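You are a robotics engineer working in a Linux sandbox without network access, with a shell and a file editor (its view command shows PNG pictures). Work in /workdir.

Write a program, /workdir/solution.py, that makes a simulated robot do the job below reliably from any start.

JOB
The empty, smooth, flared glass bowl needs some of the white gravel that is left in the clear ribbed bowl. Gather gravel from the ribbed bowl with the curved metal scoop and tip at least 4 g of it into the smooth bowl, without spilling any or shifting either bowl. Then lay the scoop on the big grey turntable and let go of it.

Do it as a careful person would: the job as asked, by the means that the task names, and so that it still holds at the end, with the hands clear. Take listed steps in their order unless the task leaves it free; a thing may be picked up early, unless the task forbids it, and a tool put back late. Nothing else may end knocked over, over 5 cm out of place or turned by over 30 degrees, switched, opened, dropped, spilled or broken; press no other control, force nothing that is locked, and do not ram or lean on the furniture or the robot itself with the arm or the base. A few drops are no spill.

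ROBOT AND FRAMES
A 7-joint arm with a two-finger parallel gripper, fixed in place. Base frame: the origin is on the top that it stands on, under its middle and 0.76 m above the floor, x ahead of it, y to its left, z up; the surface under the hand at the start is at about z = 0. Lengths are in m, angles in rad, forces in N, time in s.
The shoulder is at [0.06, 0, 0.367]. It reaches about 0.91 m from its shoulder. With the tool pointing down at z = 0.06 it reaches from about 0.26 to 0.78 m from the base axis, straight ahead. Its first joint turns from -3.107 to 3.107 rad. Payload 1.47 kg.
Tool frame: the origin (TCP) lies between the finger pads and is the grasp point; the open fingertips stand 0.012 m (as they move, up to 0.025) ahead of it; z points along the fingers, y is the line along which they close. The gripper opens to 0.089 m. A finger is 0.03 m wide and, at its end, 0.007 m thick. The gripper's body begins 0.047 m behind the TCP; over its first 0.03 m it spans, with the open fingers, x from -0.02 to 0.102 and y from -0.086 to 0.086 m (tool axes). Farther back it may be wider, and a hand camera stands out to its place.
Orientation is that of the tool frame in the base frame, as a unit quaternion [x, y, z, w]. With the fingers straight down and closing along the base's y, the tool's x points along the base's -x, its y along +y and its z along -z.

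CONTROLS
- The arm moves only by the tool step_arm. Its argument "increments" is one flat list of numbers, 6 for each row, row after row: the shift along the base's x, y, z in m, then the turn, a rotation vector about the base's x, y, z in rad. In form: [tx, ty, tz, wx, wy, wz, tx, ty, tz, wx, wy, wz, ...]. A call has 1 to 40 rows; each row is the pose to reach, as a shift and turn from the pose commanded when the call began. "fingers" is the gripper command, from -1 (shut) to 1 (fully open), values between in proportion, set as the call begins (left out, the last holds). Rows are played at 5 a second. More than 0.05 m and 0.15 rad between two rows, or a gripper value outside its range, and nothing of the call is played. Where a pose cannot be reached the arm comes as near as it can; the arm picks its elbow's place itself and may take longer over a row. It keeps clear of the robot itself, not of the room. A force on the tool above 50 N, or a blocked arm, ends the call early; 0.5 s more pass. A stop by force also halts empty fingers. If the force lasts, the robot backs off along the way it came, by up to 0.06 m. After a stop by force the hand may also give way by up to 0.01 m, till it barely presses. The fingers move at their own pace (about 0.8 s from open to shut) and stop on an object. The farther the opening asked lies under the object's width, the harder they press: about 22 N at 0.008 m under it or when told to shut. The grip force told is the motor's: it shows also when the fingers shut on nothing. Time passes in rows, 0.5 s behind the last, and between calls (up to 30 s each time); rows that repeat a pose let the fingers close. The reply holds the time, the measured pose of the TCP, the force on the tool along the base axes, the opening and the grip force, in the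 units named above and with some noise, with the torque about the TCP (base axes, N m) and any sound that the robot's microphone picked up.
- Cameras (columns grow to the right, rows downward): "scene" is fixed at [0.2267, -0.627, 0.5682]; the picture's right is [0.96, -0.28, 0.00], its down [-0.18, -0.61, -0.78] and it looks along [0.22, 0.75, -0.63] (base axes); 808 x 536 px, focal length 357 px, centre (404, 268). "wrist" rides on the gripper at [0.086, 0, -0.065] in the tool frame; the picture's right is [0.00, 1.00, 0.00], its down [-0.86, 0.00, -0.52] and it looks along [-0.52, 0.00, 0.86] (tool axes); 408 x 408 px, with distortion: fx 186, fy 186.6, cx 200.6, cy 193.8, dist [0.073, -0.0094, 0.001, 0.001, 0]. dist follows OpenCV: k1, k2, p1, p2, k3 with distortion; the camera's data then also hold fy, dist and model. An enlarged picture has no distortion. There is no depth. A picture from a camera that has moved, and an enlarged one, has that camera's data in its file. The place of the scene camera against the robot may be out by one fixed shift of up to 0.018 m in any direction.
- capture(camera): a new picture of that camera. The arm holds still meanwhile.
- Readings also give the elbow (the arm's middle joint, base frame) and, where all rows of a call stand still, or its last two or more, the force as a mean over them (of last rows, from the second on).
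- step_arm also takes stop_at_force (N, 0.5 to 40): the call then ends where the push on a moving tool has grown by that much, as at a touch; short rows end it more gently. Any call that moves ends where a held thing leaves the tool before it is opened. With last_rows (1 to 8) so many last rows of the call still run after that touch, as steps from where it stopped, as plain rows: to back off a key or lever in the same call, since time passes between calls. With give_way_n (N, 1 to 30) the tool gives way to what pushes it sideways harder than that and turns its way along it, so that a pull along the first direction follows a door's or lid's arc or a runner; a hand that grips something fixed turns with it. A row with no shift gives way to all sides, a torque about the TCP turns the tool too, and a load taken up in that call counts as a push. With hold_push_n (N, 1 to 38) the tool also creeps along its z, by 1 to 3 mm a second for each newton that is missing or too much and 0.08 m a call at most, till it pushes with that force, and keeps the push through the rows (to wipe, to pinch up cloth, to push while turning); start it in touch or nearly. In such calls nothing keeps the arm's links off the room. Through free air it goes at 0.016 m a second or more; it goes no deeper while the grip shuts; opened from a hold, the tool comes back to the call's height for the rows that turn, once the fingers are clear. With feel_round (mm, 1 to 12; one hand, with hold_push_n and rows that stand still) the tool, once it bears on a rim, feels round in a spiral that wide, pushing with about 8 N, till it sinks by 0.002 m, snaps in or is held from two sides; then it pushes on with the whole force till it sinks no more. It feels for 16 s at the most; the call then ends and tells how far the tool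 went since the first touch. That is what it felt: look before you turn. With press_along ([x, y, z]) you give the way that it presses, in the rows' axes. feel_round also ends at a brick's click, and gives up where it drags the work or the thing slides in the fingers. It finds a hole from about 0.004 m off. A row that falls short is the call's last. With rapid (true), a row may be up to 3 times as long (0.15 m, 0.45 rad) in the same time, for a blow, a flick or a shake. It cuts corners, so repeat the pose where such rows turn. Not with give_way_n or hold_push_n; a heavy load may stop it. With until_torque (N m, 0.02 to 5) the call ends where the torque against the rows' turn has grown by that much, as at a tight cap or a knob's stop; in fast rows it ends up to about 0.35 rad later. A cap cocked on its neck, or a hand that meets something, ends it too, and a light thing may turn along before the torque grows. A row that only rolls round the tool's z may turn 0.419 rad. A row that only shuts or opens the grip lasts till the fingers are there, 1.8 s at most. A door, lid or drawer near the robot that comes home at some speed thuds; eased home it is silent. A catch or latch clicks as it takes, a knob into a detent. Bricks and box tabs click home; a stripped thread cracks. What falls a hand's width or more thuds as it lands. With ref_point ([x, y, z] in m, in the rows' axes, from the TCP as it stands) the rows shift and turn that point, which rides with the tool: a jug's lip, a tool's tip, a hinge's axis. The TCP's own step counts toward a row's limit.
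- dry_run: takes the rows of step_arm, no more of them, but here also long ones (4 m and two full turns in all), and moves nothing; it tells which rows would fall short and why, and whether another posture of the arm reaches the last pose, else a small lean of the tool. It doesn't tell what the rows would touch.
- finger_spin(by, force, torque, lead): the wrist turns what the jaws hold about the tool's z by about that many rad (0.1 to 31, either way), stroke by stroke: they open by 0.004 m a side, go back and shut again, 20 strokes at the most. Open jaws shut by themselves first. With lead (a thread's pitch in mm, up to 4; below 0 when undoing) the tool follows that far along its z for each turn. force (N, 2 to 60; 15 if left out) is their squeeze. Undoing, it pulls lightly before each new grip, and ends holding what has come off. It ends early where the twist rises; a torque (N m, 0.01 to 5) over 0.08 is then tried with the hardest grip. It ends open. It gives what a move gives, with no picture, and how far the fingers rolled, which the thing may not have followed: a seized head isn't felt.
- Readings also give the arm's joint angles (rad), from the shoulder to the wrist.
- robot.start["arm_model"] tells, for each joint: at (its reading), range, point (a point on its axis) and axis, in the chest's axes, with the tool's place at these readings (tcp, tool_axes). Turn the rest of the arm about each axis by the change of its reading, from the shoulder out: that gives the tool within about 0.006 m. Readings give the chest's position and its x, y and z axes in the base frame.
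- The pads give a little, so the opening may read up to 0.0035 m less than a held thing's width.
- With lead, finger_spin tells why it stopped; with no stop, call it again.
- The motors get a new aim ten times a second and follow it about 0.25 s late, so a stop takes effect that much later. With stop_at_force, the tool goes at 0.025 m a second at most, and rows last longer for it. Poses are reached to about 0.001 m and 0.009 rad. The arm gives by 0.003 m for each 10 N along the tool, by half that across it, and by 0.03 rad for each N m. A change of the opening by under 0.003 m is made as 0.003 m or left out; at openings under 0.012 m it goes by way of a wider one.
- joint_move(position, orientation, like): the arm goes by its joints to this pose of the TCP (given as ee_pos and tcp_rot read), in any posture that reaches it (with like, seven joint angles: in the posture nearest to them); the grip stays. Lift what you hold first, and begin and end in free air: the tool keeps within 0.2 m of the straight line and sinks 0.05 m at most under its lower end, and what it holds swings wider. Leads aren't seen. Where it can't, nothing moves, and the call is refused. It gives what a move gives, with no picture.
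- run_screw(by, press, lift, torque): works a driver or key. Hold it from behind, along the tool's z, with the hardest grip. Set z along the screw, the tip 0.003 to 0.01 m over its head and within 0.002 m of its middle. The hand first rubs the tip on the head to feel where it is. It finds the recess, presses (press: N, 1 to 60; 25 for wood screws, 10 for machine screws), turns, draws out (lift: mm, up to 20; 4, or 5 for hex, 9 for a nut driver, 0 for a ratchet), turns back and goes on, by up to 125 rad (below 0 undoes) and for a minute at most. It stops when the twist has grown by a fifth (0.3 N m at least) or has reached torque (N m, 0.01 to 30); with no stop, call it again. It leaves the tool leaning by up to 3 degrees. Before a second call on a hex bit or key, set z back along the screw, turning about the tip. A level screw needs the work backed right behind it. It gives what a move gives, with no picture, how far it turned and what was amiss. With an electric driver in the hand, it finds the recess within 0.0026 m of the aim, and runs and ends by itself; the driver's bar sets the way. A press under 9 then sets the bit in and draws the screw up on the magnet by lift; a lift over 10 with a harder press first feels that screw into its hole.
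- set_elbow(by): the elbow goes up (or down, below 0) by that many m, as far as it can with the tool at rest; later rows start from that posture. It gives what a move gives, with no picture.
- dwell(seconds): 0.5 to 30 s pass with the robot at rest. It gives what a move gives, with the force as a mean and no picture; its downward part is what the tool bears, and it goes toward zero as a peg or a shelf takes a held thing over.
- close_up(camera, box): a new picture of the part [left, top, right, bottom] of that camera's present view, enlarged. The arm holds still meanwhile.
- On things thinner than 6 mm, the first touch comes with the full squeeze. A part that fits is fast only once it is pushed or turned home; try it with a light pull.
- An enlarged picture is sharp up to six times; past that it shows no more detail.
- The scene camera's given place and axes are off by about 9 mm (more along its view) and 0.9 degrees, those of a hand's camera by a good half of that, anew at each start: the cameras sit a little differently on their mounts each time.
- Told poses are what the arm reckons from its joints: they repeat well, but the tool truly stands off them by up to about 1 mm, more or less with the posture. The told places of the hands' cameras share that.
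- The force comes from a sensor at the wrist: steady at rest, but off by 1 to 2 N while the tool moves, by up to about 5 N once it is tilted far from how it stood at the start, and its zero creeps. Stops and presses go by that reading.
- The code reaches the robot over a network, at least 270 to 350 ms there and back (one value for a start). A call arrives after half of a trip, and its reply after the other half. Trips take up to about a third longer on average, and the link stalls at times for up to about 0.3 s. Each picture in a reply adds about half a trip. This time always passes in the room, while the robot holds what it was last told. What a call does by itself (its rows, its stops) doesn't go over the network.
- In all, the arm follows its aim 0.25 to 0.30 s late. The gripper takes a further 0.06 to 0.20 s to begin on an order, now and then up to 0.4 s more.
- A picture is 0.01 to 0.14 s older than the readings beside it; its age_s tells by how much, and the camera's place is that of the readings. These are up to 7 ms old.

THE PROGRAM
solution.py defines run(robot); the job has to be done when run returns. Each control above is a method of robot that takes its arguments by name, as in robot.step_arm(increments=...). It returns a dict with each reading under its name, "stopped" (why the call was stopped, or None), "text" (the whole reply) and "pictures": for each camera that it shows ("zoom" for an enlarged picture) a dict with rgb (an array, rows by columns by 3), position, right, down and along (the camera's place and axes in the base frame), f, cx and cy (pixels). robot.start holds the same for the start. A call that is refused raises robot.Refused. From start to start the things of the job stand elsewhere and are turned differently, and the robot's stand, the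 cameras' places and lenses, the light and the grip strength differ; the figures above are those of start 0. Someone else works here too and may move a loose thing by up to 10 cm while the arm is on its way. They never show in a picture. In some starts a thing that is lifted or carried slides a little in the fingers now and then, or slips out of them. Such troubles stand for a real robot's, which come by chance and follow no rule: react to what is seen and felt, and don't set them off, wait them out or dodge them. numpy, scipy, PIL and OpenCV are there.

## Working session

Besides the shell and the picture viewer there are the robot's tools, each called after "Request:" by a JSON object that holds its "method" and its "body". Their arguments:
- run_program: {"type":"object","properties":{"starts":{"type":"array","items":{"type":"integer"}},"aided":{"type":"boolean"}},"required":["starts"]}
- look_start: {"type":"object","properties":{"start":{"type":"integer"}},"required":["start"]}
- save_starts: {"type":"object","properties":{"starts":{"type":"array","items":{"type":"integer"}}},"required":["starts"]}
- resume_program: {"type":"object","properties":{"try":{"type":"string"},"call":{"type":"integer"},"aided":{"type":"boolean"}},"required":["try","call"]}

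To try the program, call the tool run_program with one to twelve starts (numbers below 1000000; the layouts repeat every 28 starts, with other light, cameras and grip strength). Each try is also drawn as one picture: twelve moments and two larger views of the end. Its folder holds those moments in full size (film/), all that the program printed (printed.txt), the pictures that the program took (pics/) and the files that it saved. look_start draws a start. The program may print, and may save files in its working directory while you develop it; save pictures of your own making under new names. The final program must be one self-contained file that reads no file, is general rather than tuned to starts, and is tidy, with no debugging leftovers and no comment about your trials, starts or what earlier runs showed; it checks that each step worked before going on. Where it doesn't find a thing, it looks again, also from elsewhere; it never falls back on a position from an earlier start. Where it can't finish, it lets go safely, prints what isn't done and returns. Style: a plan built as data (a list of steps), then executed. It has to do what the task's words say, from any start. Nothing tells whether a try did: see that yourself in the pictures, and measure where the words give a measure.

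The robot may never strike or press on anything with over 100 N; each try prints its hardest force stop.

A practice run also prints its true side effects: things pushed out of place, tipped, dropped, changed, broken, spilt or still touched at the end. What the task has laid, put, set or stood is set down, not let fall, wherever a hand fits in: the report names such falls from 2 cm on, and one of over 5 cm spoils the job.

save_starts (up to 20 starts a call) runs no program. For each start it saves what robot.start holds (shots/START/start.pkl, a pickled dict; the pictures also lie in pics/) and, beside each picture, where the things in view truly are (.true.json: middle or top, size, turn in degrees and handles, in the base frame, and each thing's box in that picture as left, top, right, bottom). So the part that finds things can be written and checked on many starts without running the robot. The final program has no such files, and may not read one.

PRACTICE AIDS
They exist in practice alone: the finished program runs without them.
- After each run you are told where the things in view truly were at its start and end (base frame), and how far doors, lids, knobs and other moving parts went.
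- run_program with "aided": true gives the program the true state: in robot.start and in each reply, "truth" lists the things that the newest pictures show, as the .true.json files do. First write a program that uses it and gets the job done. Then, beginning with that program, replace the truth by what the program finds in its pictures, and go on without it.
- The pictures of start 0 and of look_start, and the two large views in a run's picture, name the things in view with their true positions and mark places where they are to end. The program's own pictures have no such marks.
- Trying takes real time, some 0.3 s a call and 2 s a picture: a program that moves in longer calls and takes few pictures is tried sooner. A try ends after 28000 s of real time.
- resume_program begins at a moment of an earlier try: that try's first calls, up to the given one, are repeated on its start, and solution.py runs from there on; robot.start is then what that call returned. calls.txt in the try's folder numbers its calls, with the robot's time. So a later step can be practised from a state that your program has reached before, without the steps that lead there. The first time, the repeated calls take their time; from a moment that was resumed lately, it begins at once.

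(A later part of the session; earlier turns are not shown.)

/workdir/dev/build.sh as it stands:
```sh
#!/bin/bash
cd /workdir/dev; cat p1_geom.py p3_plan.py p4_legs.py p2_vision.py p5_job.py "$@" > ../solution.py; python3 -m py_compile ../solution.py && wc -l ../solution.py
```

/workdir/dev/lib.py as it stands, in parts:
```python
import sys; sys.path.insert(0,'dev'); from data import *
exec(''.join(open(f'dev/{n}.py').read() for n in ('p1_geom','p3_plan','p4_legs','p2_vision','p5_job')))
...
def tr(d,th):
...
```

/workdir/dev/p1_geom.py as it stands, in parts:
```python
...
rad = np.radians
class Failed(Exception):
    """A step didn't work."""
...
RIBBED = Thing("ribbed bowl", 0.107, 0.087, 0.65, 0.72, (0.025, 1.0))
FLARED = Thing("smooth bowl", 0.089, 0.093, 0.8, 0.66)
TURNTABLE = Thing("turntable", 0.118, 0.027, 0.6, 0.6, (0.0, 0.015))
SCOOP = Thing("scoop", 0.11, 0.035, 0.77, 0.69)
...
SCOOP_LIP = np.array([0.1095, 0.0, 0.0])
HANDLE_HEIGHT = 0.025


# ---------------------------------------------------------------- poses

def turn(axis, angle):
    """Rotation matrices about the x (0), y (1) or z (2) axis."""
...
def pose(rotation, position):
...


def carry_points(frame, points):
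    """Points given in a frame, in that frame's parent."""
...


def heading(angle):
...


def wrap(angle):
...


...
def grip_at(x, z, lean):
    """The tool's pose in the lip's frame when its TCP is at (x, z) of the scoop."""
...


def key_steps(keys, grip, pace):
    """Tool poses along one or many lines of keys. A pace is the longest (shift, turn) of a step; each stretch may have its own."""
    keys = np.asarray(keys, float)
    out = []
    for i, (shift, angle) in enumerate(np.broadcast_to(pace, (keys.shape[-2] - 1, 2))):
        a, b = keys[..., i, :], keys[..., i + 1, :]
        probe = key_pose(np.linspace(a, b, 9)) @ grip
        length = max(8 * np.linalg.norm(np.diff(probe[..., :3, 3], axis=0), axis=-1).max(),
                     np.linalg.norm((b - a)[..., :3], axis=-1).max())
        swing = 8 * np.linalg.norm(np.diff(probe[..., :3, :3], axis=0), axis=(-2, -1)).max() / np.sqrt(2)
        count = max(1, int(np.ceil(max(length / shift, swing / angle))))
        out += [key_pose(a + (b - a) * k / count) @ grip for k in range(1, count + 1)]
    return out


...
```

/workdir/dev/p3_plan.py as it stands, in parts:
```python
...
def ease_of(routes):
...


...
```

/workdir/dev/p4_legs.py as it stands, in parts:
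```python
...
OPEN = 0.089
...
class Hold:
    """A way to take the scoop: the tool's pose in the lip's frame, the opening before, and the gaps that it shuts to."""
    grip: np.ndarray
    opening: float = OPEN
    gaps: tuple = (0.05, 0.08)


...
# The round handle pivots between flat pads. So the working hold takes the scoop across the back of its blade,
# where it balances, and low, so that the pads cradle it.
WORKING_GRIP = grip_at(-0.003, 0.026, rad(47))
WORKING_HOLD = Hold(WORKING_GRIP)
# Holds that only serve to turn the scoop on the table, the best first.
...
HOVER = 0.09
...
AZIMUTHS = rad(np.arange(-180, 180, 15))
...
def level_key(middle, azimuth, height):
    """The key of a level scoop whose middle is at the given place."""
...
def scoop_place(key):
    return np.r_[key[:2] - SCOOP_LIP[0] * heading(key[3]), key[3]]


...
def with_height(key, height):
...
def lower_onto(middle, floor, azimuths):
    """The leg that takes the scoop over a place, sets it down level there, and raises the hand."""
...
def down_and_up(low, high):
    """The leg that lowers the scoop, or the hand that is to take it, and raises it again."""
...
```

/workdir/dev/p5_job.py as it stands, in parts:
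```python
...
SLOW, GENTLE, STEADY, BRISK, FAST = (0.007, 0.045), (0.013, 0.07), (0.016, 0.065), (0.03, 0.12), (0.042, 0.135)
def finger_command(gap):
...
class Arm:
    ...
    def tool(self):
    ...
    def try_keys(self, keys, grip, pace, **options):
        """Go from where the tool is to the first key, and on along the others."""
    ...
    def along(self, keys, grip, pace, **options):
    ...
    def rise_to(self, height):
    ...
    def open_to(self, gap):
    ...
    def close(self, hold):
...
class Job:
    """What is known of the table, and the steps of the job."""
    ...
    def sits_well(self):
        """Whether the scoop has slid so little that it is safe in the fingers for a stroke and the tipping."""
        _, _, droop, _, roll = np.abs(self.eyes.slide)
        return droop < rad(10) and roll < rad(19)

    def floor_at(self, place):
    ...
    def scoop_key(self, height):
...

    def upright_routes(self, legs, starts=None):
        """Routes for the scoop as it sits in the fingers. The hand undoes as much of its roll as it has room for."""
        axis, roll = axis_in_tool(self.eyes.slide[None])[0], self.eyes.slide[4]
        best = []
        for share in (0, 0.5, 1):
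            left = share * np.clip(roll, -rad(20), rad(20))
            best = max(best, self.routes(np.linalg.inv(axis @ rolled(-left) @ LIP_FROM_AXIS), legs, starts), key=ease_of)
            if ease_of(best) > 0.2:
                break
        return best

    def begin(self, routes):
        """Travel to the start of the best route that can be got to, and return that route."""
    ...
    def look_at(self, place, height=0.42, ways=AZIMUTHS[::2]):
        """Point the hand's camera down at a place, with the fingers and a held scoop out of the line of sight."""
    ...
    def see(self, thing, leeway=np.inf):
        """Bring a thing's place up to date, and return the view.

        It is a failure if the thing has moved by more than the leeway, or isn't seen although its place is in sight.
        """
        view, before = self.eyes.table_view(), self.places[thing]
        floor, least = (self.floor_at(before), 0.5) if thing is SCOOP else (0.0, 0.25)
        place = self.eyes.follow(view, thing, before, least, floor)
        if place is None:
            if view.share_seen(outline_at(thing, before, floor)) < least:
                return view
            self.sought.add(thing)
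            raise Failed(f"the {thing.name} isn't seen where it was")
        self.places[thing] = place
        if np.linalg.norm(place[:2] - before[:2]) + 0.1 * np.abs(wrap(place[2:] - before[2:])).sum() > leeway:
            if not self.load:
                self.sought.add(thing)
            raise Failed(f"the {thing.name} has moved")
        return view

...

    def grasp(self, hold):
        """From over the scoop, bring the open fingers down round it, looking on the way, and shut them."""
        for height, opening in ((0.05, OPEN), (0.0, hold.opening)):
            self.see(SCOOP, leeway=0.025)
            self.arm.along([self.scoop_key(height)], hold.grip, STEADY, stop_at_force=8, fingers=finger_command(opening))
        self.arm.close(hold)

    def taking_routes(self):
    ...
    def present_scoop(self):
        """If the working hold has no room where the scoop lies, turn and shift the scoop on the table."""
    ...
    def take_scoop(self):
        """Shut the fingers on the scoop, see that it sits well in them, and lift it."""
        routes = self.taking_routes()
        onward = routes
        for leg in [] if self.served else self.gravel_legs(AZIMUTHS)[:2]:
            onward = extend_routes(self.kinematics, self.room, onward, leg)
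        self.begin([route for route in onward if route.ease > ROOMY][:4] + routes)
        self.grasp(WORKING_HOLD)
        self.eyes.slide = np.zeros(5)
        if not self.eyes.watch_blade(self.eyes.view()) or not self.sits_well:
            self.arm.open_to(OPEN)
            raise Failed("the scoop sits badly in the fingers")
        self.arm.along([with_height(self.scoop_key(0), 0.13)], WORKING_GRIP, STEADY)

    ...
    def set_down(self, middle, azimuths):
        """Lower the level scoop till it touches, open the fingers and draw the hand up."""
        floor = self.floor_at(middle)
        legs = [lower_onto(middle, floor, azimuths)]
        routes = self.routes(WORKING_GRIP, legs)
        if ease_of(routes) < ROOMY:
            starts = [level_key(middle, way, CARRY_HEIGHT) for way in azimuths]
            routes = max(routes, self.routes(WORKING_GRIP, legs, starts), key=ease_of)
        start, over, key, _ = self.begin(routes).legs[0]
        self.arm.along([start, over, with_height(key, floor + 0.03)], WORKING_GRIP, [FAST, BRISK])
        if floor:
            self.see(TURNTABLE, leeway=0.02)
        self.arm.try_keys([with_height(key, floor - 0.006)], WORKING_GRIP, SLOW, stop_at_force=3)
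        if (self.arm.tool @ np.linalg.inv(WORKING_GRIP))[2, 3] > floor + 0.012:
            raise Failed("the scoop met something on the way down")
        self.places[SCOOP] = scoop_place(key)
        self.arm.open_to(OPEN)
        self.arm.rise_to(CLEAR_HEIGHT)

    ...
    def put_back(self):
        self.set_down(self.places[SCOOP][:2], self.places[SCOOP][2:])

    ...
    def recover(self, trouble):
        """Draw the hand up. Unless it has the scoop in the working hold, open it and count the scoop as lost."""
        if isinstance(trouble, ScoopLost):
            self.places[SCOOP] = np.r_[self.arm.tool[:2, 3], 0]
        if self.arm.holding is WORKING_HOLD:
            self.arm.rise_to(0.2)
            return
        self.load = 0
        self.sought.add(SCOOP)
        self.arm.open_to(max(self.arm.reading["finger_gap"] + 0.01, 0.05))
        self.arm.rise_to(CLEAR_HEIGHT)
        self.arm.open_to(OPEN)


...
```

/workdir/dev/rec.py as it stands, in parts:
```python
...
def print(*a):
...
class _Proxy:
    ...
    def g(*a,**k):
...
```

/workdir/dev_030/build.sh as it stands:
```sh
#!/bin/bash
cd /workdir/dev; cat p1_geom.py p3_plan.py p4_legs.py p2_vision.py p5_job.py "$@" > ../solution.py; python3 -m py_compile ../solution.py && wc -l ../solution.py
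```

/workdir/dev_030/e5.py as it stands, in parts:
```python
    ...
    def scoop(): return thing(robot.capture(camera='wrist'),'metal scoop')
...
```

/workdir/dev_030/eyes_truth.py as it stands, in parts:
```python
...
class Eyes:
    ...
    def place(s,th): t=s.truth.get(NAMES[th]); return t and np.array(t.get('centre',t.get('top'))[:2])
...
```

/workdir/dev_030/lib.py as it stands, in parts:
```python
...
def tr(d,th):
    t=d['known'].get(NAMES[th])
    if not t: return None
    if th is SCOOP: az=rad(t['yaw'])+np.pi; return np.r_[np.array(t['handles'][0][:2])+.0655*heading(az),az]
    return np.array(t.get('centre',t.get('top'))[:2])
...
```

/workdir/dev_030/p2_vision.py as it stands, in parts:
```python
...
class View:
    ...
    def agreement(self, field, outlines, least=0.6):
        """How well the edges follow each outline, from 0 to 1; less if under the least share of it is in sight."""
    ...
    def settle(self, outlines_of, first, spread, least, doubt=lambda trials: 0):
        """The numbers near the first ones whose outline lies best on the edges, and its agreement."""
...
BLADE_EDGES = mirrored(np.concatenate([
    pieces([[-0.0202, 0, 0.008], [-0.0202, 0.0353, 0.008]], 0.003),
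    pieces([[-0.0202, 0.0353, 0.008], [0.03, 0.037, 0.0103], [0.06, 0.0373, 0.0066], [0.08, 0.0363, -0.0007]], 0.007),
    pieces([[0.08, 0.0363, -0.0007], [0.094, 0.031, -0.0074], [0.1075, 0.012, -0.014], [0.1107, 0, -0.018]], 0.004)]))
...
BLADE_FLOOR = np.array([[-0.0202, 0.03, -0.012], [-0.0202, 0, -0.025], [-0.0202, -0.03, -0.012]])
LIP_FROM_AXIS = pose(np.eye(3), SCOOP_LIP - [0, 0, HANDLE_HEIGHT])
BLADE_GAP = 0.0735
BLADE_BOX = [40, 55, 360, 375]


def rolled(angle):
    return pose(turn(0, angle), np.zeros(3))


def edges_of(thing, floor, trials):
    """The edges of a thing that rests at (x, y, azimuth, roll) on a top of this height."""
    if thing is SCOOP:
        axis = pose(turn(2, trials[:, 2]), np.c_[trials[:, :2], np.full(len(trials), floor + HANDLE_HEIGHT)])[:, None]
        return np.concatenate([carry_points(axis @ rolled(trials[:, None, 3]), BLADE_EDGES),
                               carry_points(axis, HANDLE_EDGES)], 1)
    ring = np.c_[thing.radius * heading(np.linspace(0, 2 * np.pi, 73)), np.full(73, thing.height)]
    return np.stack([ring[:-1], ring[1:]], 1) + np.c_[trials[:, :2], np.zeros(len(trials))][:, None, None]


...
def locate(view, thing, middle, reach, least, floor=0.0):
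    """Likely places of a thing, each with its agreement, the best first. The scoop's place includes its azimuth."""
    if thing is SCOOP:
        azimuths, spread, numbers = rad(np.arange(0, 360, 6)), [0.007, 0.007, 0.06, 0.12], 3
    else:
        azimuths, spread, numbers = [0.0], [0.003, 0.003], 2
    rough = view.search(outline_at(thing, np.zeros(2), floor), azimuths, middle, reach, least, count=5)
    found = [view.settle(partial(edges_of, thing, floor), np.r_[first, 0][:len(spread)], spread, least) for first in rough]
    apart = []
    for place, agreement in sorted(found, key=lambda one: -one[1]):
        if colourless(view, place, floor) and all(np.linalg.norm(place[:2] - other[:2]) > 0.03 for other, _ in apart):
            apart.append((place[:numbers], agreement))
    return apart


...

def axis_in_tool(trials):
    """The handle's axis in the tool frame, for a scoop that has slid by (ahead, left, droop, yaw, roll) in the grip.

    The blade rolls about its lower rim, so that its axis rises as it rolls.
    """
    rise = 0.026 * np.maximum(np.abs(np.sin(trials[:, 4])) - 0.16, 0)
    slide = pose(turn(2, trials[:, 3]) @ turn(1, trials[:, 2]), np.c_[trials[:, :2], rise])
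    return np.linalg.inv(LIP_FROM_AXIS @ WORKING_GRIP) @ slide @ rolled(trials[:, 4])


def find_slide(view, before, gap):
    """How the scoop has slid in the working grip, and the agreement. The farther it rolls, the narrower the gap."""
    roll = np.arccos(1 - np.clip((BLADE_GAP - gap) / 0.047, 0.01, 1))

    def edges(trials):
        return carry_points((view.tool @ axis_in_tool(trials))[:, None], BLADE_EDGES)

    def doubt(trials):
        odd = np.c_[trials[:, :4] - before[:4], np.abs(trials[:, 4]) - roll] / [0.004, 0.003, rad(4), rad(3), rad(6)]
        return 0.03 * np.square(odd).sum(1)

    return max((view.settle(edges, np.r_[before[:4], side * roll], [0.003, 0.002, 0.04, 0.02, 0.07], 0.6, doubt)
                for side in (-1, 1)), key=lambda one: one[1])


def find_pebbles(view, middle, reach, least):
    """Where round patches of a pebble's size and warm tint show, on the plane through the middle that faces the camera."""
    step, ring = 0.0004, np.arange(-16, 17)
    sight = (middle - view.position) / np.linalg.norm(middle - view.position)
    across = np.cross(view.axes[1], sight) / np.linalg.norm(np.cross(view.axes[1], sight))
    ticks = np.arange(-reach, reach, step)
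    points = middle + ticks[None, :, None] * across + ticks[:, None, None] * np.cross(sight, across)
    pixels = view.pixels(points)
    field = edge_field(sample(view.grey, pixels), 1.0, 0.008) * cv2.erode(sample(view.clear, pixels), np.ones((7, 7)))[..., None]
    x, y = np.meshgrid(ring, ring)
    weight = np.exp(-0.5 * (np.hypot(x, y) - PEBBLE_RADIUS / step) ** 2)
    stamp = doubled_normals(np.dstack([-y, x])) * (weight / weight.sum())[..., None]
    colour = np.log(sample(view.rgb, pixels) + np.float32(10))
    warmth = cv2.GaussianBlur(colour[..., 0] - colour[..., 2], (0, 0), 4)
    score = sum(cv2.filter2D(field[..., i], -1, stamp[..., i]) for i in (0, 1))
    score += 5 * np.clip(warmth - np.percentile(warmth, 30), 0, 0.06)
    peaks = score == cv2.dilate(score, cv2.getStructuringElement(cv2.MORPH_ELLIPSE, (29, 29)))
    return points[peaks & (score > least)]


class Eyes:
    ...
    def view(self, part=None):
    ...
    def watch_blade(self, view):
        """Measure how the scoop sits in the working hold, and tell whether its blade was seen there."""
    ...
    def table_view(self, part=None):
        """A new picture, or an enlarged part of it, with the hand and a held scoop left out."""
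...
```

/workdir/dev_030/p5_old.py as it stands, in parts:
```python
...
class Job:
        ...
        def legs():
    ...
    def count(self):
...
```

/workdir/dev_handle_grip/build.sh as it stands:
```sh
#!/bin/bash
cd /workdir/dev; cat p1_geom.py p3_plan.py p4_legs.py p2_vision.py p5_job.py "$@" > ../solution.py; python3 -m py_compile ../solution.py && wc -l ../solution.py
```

```bash
cd /workdir/dev; cat > x_grip.py <<'E'

# ---- experiment: how long does a grip last
GRIPS=[(-.003,.029,47,8),(-.003,.026,47,0),(-.003,.030,47,10)]*3
def _truth(r,name): return next((t for t in r['truth'] if t['name']==name),None)
def _place(t):
    az=wrap(rad(t['yaw'])+np.pi); return np.r_[np.array(t['handles'][0][:2])+0.0655*heading(az),az]
def run(robot):
    job=Job(robot); arm=job.arm; N={RIBBED:'ribbed bowl',FLARED:'flared bowl',TURNTABLE:'turntable'}
    for th,n in N.items():
        t=_truth(robot.start,n); job.places[th]=np.array(t.get('centre',t.get('top'))[:2])
    job.places[SCOOP]=_place(_truth(robot.start,'metal scoop')); job.sought=set(); spot=np.array([.5,-.02])
    todo=list(GRIPS); n=0
    while todo and n<14:
        n+=1; g=todo[0]
        try: job.present_scoop()
        except Failed as e: print('present',e); job.recover(e); job.sought=set()
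        arm.rise_to(.26); job.look_at(job.places[SCOOP],.35); r=robot.capture(camera='wrist'); t=_truth(r,'metal scoop')
        if t is None or t['tilt']>30 or t['centre'][2]>.03: print('lies',t and (t['tilt'],t['centre'])); return
        job.places[SCOOP]=_place(t); v=job.eyes.table_view(); b,a=v.settle(partial(edges_of,SCOOP,0.),np.r_[job.places[SCOOP],0],[.005,.005,.04,.15],.5)
        side=np.sign(b[3]); A=np.linalg.inv(LIP_FROM_AXIS)
        G=A@rolled(side*rad(g[3]))@LIP_FROM_AXIS@grip_at(g[0],g[1],rad(g[2])); hold=Hold(G); seq=[]; calls=0; G0=grip_at(g[0],g[1],rad(g[2]))
        tilt=lambda key:[(0,[np.r_[key[:2],.11,key[3],0,0],np.r_[key[:2],.03,key[3],rad(80),0]])]
        over=lambda key:[(0.05*abs(by),[level_key(spot,key[3]+by,.11)]) for by in AZIMUTHS]
        routes=job.routes(G,[down_and_up(0,.11),over,tilt],[job.scoop_key(HOVER)],tries=100)
        if not routes: print('no route'); return
        r=job.begin(routes); log=[]
        def note():
            t=_truth(arm.reading,'metal scoop'); I=G0@np.linalg.inv(arm.tool)
            h,c=carry_points(I,np.array([t['handles'][0][:3],t['centre']]))+SCOOP_LIP
            s=np.r_[arm.reading['finger_gap']*1e4,c*1e3,h[2]*1e3]
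            if not log or abs(s[0]-log[-1][1][0])>5 or np.abs(s[1:]-log[-1][1][1:])[[0,3]].max()>1.9: log.append((calls,s))
        try:
            arm.try_keys([job.scoop_key(.05),job.scoop_key(0)],G,STEADY); arm.close(hold); robot.capture(camera='wrist'); note()
            arm.try_keys([with_height(job.scoop_key(0),.11)],G,STEADY); calls=1; note()
            arm.try_keys(r.legs[1],G,FAST); a,b=r.legs[2][1:]
            for i in range(30):
                calls+=1; note()
                arm.try_keys([a,b] if i%2==0 else [b,a],G,BRISK)
            arm.try_keys([a,with_height(a,-.004)],G,STEADY,stop_at_force=3); end='held'
        except Failed as e: end='lost'
        if calls>1: todo.pop(0)
        print(g[1],g[3]*side,end,'calls',calls,' '.join('%d:%.0f(%.0f,%.0f,%.0f;%.0f)'%(c,*s) for c,s in log))
        here=arm.tool[:2,3]; arm.open_to(OPEN); arm.rise_to(.3); job.look_at(here,.48)
        t=_truth(robot.capture(camera='wrist'),'metal scoop')
        if t is None or t['tilt']>30 or t['centre'][2]>.03: print('lies',t and (t['tilt'],t['centre'])); return
        job.places[SCOOP]=_place(t)
E
./build.sh x_grip.py
```

```text
1428 ../solution.py
```

Request:
{"method": "run_program", "body": {"starts": [56,57,70,72], "aided": true}}

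```text
start 56: the program ran to its end; ended at 203 s after 80 calls; force stops 0; side effects: scoop was dropped, not set down; picture: runs/036_start56/film.png
truly, at the start (base frame, m): metal scoop middle [0.796, -0.006, 0.021], turned -162.0 degrees; ribbed bowl middle [0.325, 0.26, 0.044], turned 5.0 degrees; flared bowl middle [0.597, 0.283, 0.047], turned 32.0 degrees; turntable top [0.842, 0.278, 0.027], turned 0.0 degrees
truly, at the end (base frame, m): metal scoop middle [0.486, 0.062, 0.015], turned -149.0 degrees; ribbed bowl middle [0.325, 0.26, 0.044], turned 5.0 degrees; flared bowl middle [0.597, 0.283, 0.047], turned 32.0 degrees; turntable top [0.842, 0.278, 0.027], turned 0.0 degrees
truly, parts that move: turntable plate turns from 0 (shut) to 360 (open) degrees: 0 at the start, 0 to 0 on the way, 0 at the end
0.029 8.0 lost calls 0 0:712(1,-4,20;24)
0.029 8.0 lost calls 15 0:707(2,-4,20;24) 3:707(4,-4,20;23) 8:692(3,-2,17;21) 9:692(5,-5,18;21) 12:692(3,-2,18;22) 13:692(5,-5,17;21) 14:692(3,-2,17;22) 15:692(5,-4,18;21)
0.026 0.0 lost calls 23 0:723(1,-0,21;25) 3:712(4,-3,23;26) 4:705(2,-1,22;25) 5:697(4,-4,24;26) 7:668(5,-5,27;30) 8:655(2,-3,30;31) 9:655(5,-6,29;29) 10:655(3,-2,30;30) 15:645(5,-6,31;31) 16:645(2,-3,32;31) 17:645(5,-5,31;31) 19:595(5,-6,37;33) 21:580(4,-5,39;34)
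lies (169, [0.486, 0.062, 0.015])

start 57: the program ran to its end; ended at 558 s after 251 calls; force stops 0; side effects: scoop on the floor; scoop was dropped, not set down; picture: runs/036_start57/film.png
truly, at the start (base frame, m): metal scoop middle [0.492, -0.02, 0.021], turned 8.0 degrees; ribbed bowl middle [0.083, 0.37, 0.044], turned 101.0 degrees; flared bowl middle [0.399, 0.251, 0.047], turned -65.0 degrees; turntable top [0.742, 0.278, 0.027], turned 0.0 degrees
truly, at the end (base frame, m): metal scoop middle [0.552, -0.158, -0.738], turned -61.0 degrees; ribbed bowl middle [0.083, 0.371, 0.044], turned 101.0 degrees; flared bowl middle [0.399, 0.251, 0.047], turned -65.0 degrees; turntable top [0.742, 0.278, 0.027], turned 0.0 degrees
truly, parts that move: turntable plate turns from 0 (shut) to 360 (open) degrees: 0 at the start, 0 to 0 on the way, 0 at the end
0.029 -8.0 lost calls 0 0:740(0,1,20;24)
0.029 -8.0 lost calls 18 0:740(-0,2,22;25) 2:740(3,1,21;23) 3:736(11,1,20;17) 4:732(17,2,19;16) 6:720(27,2,21;15) 7:712(33,2,22;16) 10:703(41,2,23;16) 12:703(39,1,20;22) 13:703(37,1,21;23) 14:696(35,1,24;27) 15:684(36,1,27;30) 16:684(35,1,26;34)
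0.026 0.0 lost calls 0 0:727(0,4,21;25)
0.026 0.0 lost calls 14 0:720(0,5,21;24) 4:712(1,6,22;24) 8:703(1,6,21;22) 14:703(1,6,21;19)
0.03 -10.0 lost calls 31 0:740(1,2,21;25) 1:740(4,1,19;20) 12:740(6,1,19;16) 14:736(10,1,19;12) 16:736(14,1,19;11) 19:732(16,2,19;9) 20:727(18,1,20;12) 22:720(19,0,23;14) 23:708(19,-2,26;17) 26:696(19,-2,27;18) 27:655(20,-4,31;21)
0.029 -8.0 lost calls 0 0:740(0,2,21;24)
0.029 8.0 lost calls 23 0:740(-0,3,21;25) 2:740(4,2,20;19) 3:736(9,2,19;14) 7:732(16,1,19;11) 9:727(21,1,20;9) 14:712(32,2,22;15) 16:708(36,2,21;20) 19:701(38,1,21;23) 22:688(40,1,23;28)
0.026 0.0 lost calls 0 
0.026 0.0 lost calls 0 
0.026 -0.0 lost calls 0 
0.026 -0.0 lost calls 0 
0.026 -0.0 lost calls 0 
0.026 -0.0 lost calls 0 
0.026 0.0 lost calls 0

start 70: the program ran to its end; ended at 447 s after 232 calls; force stops 0; side effects: none; picture: runs/036_start70/film.png
truly, at the start (base frame, m): metal scoop middle [0.621, 0.001, 0.021], turned 5.0 degrees; ribbed bowl middle [0.197, 0.343, 0.044], turned 95.0 degrees; flared bowl middle [0.468, 0.362, 0.047], turned -128.0 degrees; turntable top [0.842, 0.278, 0.027], turned 0.0 degrees; sheet of paper middle [0.64, 0.489, 0.003], its own corners [[0.518, 0.452, 0.016], [0.622, 0.361, 0.001], [0.765, 0.523, 0.001], [0.662, 0.613, 0.018]], 100% lying open; wire stand middle [0.679, 0.494, 0.015], turned to -0.0 degrees (shut 0.0, open 60.0); turntable plate middle [0.842, 0.278, 0.022], turned to 0.0 degrees (shut 0.0, open 360.0); loaded glue stick middle [0.716, 0.532, 0.092], slid to 0.03 (shut 0.0, open 0.1); glue gun middle [0.697, 0.513, 0.031], turned 45.0 degrees; glue gun trigger middle [0.699, 0.515, 0.038], turned to -0.0 degrees (shut 0.0, open 18.0)
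truly, at the end (base frame, m): metal scoop middle [0.502, 0.027, 0.021], turned -106.0 degrees; ribbed bowl middle [0.197, 0.343, 0.044], turned 95.0 degrees; flared bowl middle [0.468, 0.362, 0.047], turned -128.0 degrees; turntable top [0.842, 0.278, 0.027], turned 0.0 degrees
truly, parts that move: wire stand turns from 0 (shut) to 60 (open) degrees: -0 at the start, -0 to -0 on the way, -0 at the end; turntable plate turns from 0 (shut) to 360 (open) degrees: 0 at the start, 0 to 0 on the way, 0 at the end; loaded glue stick slides from 0 (shut) to 100 (open) mm: 30 at the start, 30 to 30 on the way, 30 at the end; glue gun trigger turns from 0 (shut) to 18 (open) degrees: -0 at the start, -0 to -0 on the way, -0 at the end
0.029 -8.0 lost calls 3 0:740(1,1,21;25) 3:740(2,1,20;21)
0.026 0.0 lost calls 7 0:720(-0,4,22;27) 7:501(92,22,-144;-208)
0.03 -10.0 lost calls 6 0:740(-0,1,21;24) 5:740(2,2,21;22)
0.029 8.0 lost calls 0 0:740(1,3,20;24)
0.029 -8.0 lost calls 0 0:740(-0,1,21;24)
0.029 -8.0 lost calls 3 0:740(0,2,21;25) 3:736(6,2,20;20)
0.026 -0.0 lost calls 0 0:728(1,-0,21;25)
0.026 -0.0 lost calls 0 0:720(1,-0,22;26)
0.026 0.0 lost calls 10 0:720(0,-1,23;27) 3:712(-0,-1,25;29)
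0.03 10.0 lost calls 15 0:740(-0,3,21;25) 13:740(2,2,21;21) 15:740(7,2,20;16)
0.029 8.0 lost calls 1 0:705(2,-2,21;25)
0.029 8.0 lost calls 0 0:740(0,3,20;25)
0.029 8.0 lost calls 2 0:709(1,-2,21;25)
0.026 0.0 lost calls 3 0:720(1,4,24;27) 3:712(0,5,25;27)

start 72: the program ran to its end; ended at 333 s after 125 calls; force stops 0; side effects: scoop on the floor; scoop was dropped, not set down; picture: runs/036_start72/film.png
truly, at the start (base frame, m): metal scoop middle [0.453, -0.007, 0.021], turned 6.0 degrees; ribbed bowl middle [0.09, 0.334, 0.044], turned 144.0 degrees; flared bowl middle [0.404, 0.247, 0.047], turned 11.0 degrees; turntable top [0.742, 0.278, 0.027], turned 0.0 degrees; turntable plate middle [0.742, 0.278, 0.022], turned to 0.0 degrees (shut 0.0, open 360.0); sheet of paper middle [0.54, 0.489, 0.003], its own corners [[0.418, 0.452, 0.016], [0.522, 0.361, 0.001], [0.665, 0.523, 0.001], [0.562, 0.613, 0.018]], 100% lying open; wire stand middle [0.579, 0.494, 0.015], turned to -0.0 degrees (shut 0.0, open 60.0); loaded glue stick middle [0.616, 0.532, 0.092], slid to 0.03 (shut 0.0, open 0.1); glue gun middle [0.597, 0.513, 0.031], turned 45.0 degrees; glue gun trigger middle [0.599, 0.515, 0.038], turned to -0.0 degrees (shut 0.0, open 18.0)
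truly, at the end (base frame, m): ribbed bowl middle [0.09, 0.334, 0.044], turned 144.0 degrees; flared bowl middle [0.403, 0.248, 0.047], turned 11.0 degrees; turntable top [0.742, 0.278, 0.027], turned 0.0 degrees
truly, parts that move: turntable plate turns from 0 (shut) to 360 (open) degrees: 0 at the start, 0 to 0 on the way, 0 at the end; wire stand turns from 0 (shut) to 60 (open) degrees: -0 at the start, -0 to -0 on the way, -0 at the end; loaded glue stick slides from 0 (shut) to 100 (open) mm: 30 at the start, 30 to 30 on the way, 30 at the end; glue gun trigger turns from 0 (shut) to 18 (open) degrees: -0 at the start, -0 to -0 on the way, -0 at the end
0.029 -8.0 lost calls 1 0:745(-1,1,21;25)
0.029 8.0 held calls 31 0:742(-0,2,21;25) 4:742(2,1,21;22) 10:734(13,1,20;14) 15:734(12,1,18;12) 20:720(26,1,21;17) 23:713(30,1,20;18) 25:709(36,1,21;18) 26:706(37,1,20;24) 27:698(38,1,23;19) 31:688(40,1,24;20)
0.026 0.0 lost calls 14 0:727(1,4,21;25) 2:716(1,5,23;26) 7:713(1,4,22;24) 10:698(3,6,26;23) 12:684(2,6,26;24) 13:659(2,6,27;25)
0.03 10.0 lost calls 24 0:745(0,2,20;25) 6:742(5,1,20;18) 8:742(6,1,20;16) 13:734(10,1,18;11) 15:724(21,1,20;14) 16:720(27,1,23;17) 17:713(33,1,23;16) 21:709(36,1,23;16) 24:698(40,2,23;21)
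lies (169, [0.331, 0.093, -0.745])
```

```bash
cd /workdir; rm -rf dev_036; cp -r dev dev_036; cd dev; python3 - <<'E'
def sub(f,a,b,n=1):
    p=open(f).read(); assert p.count(a)>=1,(f,a); assert n==0 or p.count(a)==n,(f,a,p.count(a)); open(f,'w').write(p.replace(a,b))
# geometry
sub('p1_geom.py','''HANDLE_HEIGHT = 0.025
''','''HANDLE_HEIGHT = 0.025
# On a flat top the scoop lies rolled to one side or the other.
RESTING_ROLL = rad(9)
''')
sub('p1_geom.py','''def key_steps(keys''','''def rolled(angle):
    return pose(turn(0, angle), np.zeros(3))


LIP_FROM_AXIS = pose(np.eye(3), SCOOP_LIP - [0, 0, HANDLE_HEIGHT])


def rolled_grip(grip, angle):
    """A grip that is rolled about the handle's axis."""
    return np.linalg.inv(LIP_FROM_AXIS) @ rolled(angle) @ LIP_FROM_AXIS @ grip


def key_steps(keys''')
sub('p2_vision.py','''LIP_FROM_AXIS = pose(np.eye(3), SCOOP_LIP - [0, 0, HANDLE_HEIGHT])
BLADE_GAP = 0.0735
BLADE_BOX = [40, 55, 360, 375]


def rolled(angle):
    return pose(turn(0, angle), np.zeros(3))
''','''BLADE_BOX = [40, 55, 360, 375]
# The farther the blade rolls between the fingers, the narrower is their gap: (gaps, rolls).
ROLL_BY_GAP = ([0.058, 0.0648, 0.0688, 0.0708, 0.0725, 0.0742], rad([50, 34, 24, 18, 11, 0]))
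''')
sub('p2_vision.py','''The scoop's place includes its azimuth."""''','''The scoop's has its azimuth and roll too."""''')
sub('p2_vision.py','''        azimuths, spread, numbers = rad(np.arange(0, 360, 6)), [0.007, 0.007, 0.06, 0.12], 3
    else:
        azimuths, spread, numbers = [0.0], [0.003, 0.003], 2
''','''        azimuths, spread = rad(np.arange(0, 360, 6)), [0.007, 0.007, 0.06, 0.12]
    else:
        azimuths, spread = [0.0], [0.003, 0.003]
''')
sub('p2_vision.py','apart.append((place[:numbers], agreement))','apart.append((place, agreement))')
p=open('p2_vision.py').read()
a=p.index('def axis_in_tool'); b=p.index('def find_pebbles')
p=p[:a]+'''def axis_in_tool(trials):
    """The handle's axis in the tool frame, for a scoop that has slid by (ahead, left, droop, yaw, roll) in the grip.

    The blade rolls about its lower rim, so that its axis rises as it rolls.
    """
    rise = 0.026 * np.maximum(np.abs(np.sin(trials[:, 4])) - 0.16, 0)
    slide = pose(turn(2, trials[:, 3]) @ turn(1, trials[:, 2]), np.outer(rise, [0, 0, 1]))
    shift = pose(rolled(trials[:, 4])[:, :3, :3], np.c_[trials[:, :2], np.zeros(len(trials))])
    return np.linalg.inv(LIP_FROM_AXIS @ WORKING_GRIP) @ slide @ shift


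def find_slide(view, before, gap):
    """How the scoop has slid in the working grip, and the agreement."""
    most = np.interp(gap, *ROLL_BY_GAP)

    def edges(trials):
        return carry_points((view.tool @ axis_in_tool(trials))[:, None], BLADE_EDGES)

    def doubt(trials):
        odd = np.c_[trials[:, :4] - before[:4], np.maximum(np.abs(trials[:, 4]) - most, 0)]
        return 0.03 * np.square(odd / [0.01, 0.003, rad(7), rad(3), rad(6)]).sum(1)

    firsts = [np.r_[before[:4], -most], np.r_[before[:4], most], before + [0.008, 0, rad(-4), 0, 0]]
    return max((view.settle(edges, first, [0.004, 0.002, 0.05, 0.02, 0.07], 0.6, doubt) for first in firsts),
               key=lambda one: one[1])


'''+p[b:]
open('p2_vision.py','w').write(p)
# holds
sub('p4_legs.py','''    """A way to take the scoop: the tool's pose in the lip's frame, the opening before, and the gaps that it shuts to."""
    grip: np.ndarray
''','''    """A way to take the scoop.

    It has the tool's pose in the lip's frame, how far the hand rolls with the resting scoop, the opening before,
    and the gaps that the fingers shut to.
    """
    grip: np.ndarray
    roll: float = 0.0
''')
sub('p4_legs.py','''# where it balances, and low, so that the pads cradle it.
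WORKING_GRIP = grip_at(-0.003, 0.026, rad(47))
WORKING_HOLD = Hold(WORKING_GRIP)''','''# where it balances, and square to the rim, so that the squeeze doesn't twist it out.
WORKING_GRIP = grip_at(-0.003, 0.03, rad(47))
WORKING_HOLD = Hold(WORKING_GRIP, RESTING_ROLL)''')
sub('p4_legs.py','return np.r_[key[:2] - SCOOP_LIP[0] * heading(key[3]), key[3]]','return np.r_[key[:2] - SCOOP_LIP[0] * heading(key[3]), key[3], 0]')
# job
sub('p5_job.py','''        _, _, droop, _, roll = np.abs(self.eyes.slide)
        return droop < rad(10) and roll < rad(19)''','''        ahead, _, droop, _, roll = np.abs(self.eyes.slide)
        return ahead < 0.014 and droop < rad(11) and roll < rad(13)''')
sub('p5_job.py','0.1 * np.abs(wrap(place[2:] - before[2:])).sum()','0.1 * np.abs(wrap(place[2:3] - before[2:3])).sum()')
sub('p5_job.py','''    def grasp(self, hold):
        """From over the scoop, bring the open fingers down round it, looking on the way, and shut them."""
        for height, opening in ((0.05, OPEN), (0.0, hold.opening)):
            self.see(SCOOP, leeway=0.025)
            self.arm.along([self.scoop_key(height)], hold.grip, STEADY, stop_at_force=8, fingers=finger_command(opening))
        self.arm.close(hold)
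''','''    def lower_hand(self, hold, height, opening):
        grip = rolled_grip(hold.grip, hold.roll * np.sign(self.places[SCOOP][3]))
        self.arm.along([self.scoop_key(height)], grip, STEADY, stop_at_force=8, fingers=finger_command(opening))

    def grasp(self, hold):
        """From over the scoop, bring the open fingers down round it, looking on the way, and shut them."""
        for height, opening in ((0.05, OPEN), (0.0, hold.opening)):
            self.see(SCOOP, leeway=0.025)
            self.lower_hand(hold, height, opening)
        self.arm.close(hold)

    def keep_if_square(self):
        """Look at the scoop that has just been gripped, and let it go again unless it sits well."""
        self.eyes.slide = np.zeros(5)
        if not (self.eyes.watch_blade(self.eyes.view()) and self.sits_well):
            self.arm.open_to(OPEN)
        return self.arm.holding is not None
''')
sub('p5_job.py','''        self.eyes.slide = np.zeros(5)
        if not self.eyes.watch_blade(self.eyes.view()) or not self.sits_well:
            self.arm.open_to(OPEN)
            raise Failed("the scoop sits badly in the fingers")
''','''        if not self.keep_if_square():
            self.places[SCOOP][3] *= -1
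            self.lower_hand(WORKING_HOLD, 0.0, OPEN)
            self.arm.close(WORKING_HOLD)
            if not self.keep_if_square():
                raise Failed("the scoop sits badly in the fingers")
''')
sub('p5_job.py','''"""Shut the fingers on the scoop, see that it sits well in them, and lift it."""''','''"""Shut the fingers on the scoop, with the hand rolled the other way if it doesn't sit well, and lift it."""''')
sub('p5_job.py','self.places[SCOOP][2:])','self.places[SCOOP][2:3])')
sub('p5_job.py','np.r_[self.arm.tool[:2, 3], 0]','np.r_[self.arm.tool[:2, 3], 0, 0]')
sub('p5_job.py','''        floor = self.floor_at(middle)
        legs = [lower_onto(middle, floor, azimuths)]
        routes = self.routes(WORKING_GRIP, legs)
''','''        floor, grip = self.floor_at(middle), self.grip_as_seen(roll=0)
        legs = [lower_onto(middle, floor, azimuths)]
        routes = self.routes(grip, legs)
''')
sub('p5_job.py','self.routes(WORKING_GRIP, legs, starts), key=ease_of)\n        start','self.routes(grip, legs, starts), key=ease_of)\n        start')
sub('p5_job.py','with_height(key, floor + 0.03)], WORKING_GRIP,','with_height(key, floor + 0.03)], grip,')
sub('p5_job.py','''floor - 0.006)], WORKING_GRIP, SLOW, stop_at_force=3)
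        if (self.arm.tool @ np.linalg.inv(WORKING_GRIP))[2, 3] > floor + 0.012:''','''floor - 0.008)], grip, SLOW, stop_at_force=3)
        if (self.arm.tool @ np.linalg.inv(grip))[2, 3] > floor + 0.018:''')
sub('p5_job.py','''    def upright_routes(self, legs, starts=None):
        """Routes for the scoop as it sits in the fingers. The hand undoes as much of its roll as it has room for."""
        axis, roll = axis_in_tool(self.eyes.slide[None])[0], self.eyes.slide[4]
        best = []
        for share in (0, 0.5, 1):
            left = share * np.clip(roll, -rad(20), rad(20))
            best = max(best, self.routes(np.linalg.inv(axis @ rolled(-left) @ LIP_FROM_AXIS), legs, starts), key=ease_of)
            if ease_of(best) > 0.2:
                break
        return best
''','''    def grip_as_seen(self, roll):
        """The working grip as the scoop now sits in it, for a hand that makes up for so much of the scoop's roll."""
        slide = self.eyes.slide
        return np.linalg.inv(axis_in_tool(slide[None])[0] @ rolled(roll - slide[4]) @ LIP_FROM_AXIS)

    def upright_routes(self, legs, starts=None):
        """Routes for the scoop as it sits in the fingers. The hand undoes as much of its roll as it has room for."""
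        roll, best = self.eyes.slide[4], []
        for share in (0, 0.5, 1):
            grip = self.grip_as_seen(roll - share * np.clip(roll, -rad(20), rad(20)))
            best = max(best, self.routes(grip, legs, starts), key=ease_of)
            if ease_of(best) > 0.2:
                break
        return best
''')
E
./build.sh rec.py; cd ..; cat dev/t_pres3.py | head -20
```

```text
1487 ../solution.py
import sys,time,json; sys.path.insert(0,'dev'); from lib import *
class R: pass
def job_for(n):
    st=pickle.load(open(f'shots/{n}/start.pkl','rb')); r=R(); r.start=st
    j=Job.__new__(Job); j.arm=Arm(r); j.kinematics=j.arm.kinematics; j.eyes=R(); j.eyes.scene_camera=np.array(st['pictures']['scene']['position']); j.eyes.slide=np.zeros(5)
    known={}
    for f in glob.glob(f'shots/{n}/pics/*.true.json'):
        T=json.load(open(f)); T=T if isinstance(T,list) else T.get('things',T)
        for t in T: known[t['name']]=t
    j.places={th:tr({'known':known},th) for th in THINGS}; j.short_strokes=0
    return j
if __name__=='__main__':
  rng=np.random.default_rng(int(sys.argv[1]))
  for n in map(int,sys.argv[2:]):
    j=job_for(n)
    if any(v is None for v in j.places.values()): print(n,'missing'); continue
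    if int(sys.argv[1]):
        for _ in range(50):
            s=j.places[SCOOP]+np.r_[rng.uniform(.04,.1)*heading(rng.uniform(0,7)),rng.normal()*.2]
            if j.room.gap_on_table(carry_points(key_pose(level_key(s[:2],s[2],0)),SCOOP_CORNERS)).min()>0: j.places[SCOOP]=s; break
```

```bash
cd /workdir; sed -i 's/+.0655\*heading(az),az\]/+.0655*heading(az),az,-.14]/' dev/lib.py; (OMP_NUM_THREADS=1 python3 dev/t_sim.py 0 17 2 18 19 6 24 > /tmp/a.txt 2>&1 &  OMP_NUM_THREADS=1 python3 dev/t_sim.py 0 11 12 21 0 26 22 > /tmp/b.txt 2>&1; wait); cat /tmp/a.txt /tmp/b.txt
```

```text
17 r  0 | take 0.68j3 w0.84 18s(+0) | brin 0.68 w0.84 6s(+0) | gath 0.68 w0.68 13s(+0) | tip 1.00 w1.13 13s(+0) | lay_ 1.49j4 w1.44 17s(+2) | held 47 cpu 2
 2 r  0 | take 1.01j4 w0.72 20s(+0) | brin 1.00 w1.00 5s(+0) | gath 1.00 w1.05 13s(+0) | tip 1.00 w1.24 13s(+0) | lay_ 1.00 w1.26 13s(+0) | held 43 cpu 1
18 r  0 | take 0.88j3 w0.42 18s(+0) | brin 0.89 w0.98 5s(+0) | gath 1.00 w1.05 12s(+0) | tip 1.00 w1.28 13s(+0) | lay_ 1.00 w1.00 12s(+0) | held 42 cpu 1
19 r  0 | take 0.83j2 w0.46 16s(+0) | brin 1.00 w1.15 7s(+0) | gath 1.00 w1.15 13s(+0) | tip 1.00 w1.09 13s(+0) | lay_ 0.47j2 w0.37 13s(+1) | held 45 cpu 1
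 6 r  0 | pres 1.47j3 w1.48 23s(+2) | take 1.12j2 w1.33 16s(+0) | brin 1.00 w1.28 5s(+0) | gath 1.00 w1.14 13s(+0) | tip 1.00 w1.27 13s(+0) | lay_ 0.92 w0.83 12s(+0) | held 43 cpu 3
24 r  0 | take 0.83j3 w1.47 19s(+0) | brin 0.83j2 w9.00 6s(+1) | gath 0.83 w0.83 13s(+0) | tip 0.82 w0.82 13s(+0) | lay_ 0.43 w0.48 12s(+0) | held 43 cpu 1
11 r  0 | pres 1.02j3 w1.50 22s(+2) | take 0.61j2 w1.15 16s(+0) | brin 0.59 w1.09 5s(+0) | gath 0.58 w0.58 13s(+0) | tip 1.00 w0.85 13s(+0) | lay_ 0.68 w0.66 12s(+0) | held 43 cpu 3
12 r  0 | pres 1.26j2 w1.28 21s(+2) | take 0.89j5 w1.17 22s(+0) | brin 0.84 w1.08 5s(+0) | gath 0.90 w0.88 13s(+0) | tip 0.98 w1.10 13s(+0) | lay_ 0.56 w0.50 13s(+0) | held 44 cpu 3
21 r  0 | pres 1.23j2 w1.23 20s(+2) | take 0.52j2 w0.51 16s(+0) | brin 0.90 w1.31 5s(+0) | gath 0.89 w0.88 13s(+0) | tip 1.00 w1.05 13s(+0) | lay_ 0.44 w0.39 12s(+0) | held 42 cpu 3
 0 r  0 | take 1.14j2 w1.31 16s(+0) | brin 1.00 w1.20 6s(+0) | gath 1.00 w1.13 13s(+0) | tip 1.00 w1.11 13s(+0) | lay_ 0.33j2 w0.22 13s(+0) | held 44 cpu 2
26 r  0 | pres 1.14j2 w1.14 22s(+2) | take 1.02j2 w1.02 16s(+0) | brin 1.00 w1.50 6s(+0) | gath 0.99 w1.10 13s(+0) | tip 0.97 w0.97 13s(+0) | lay_ 0.61 w0.44 12s(+0) | held 43 cpu 3
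22 r  0 | take 0.94j2 w1.50 16s(+0) | brin 1.00 w1.15 6s(+0) | gath 1.00 w1.50 12s(+0) | tip 1.00 w1.46 13s(+0) | lay_ 0.98 w0.92 13s(+0) | held 44 cpu 1
```

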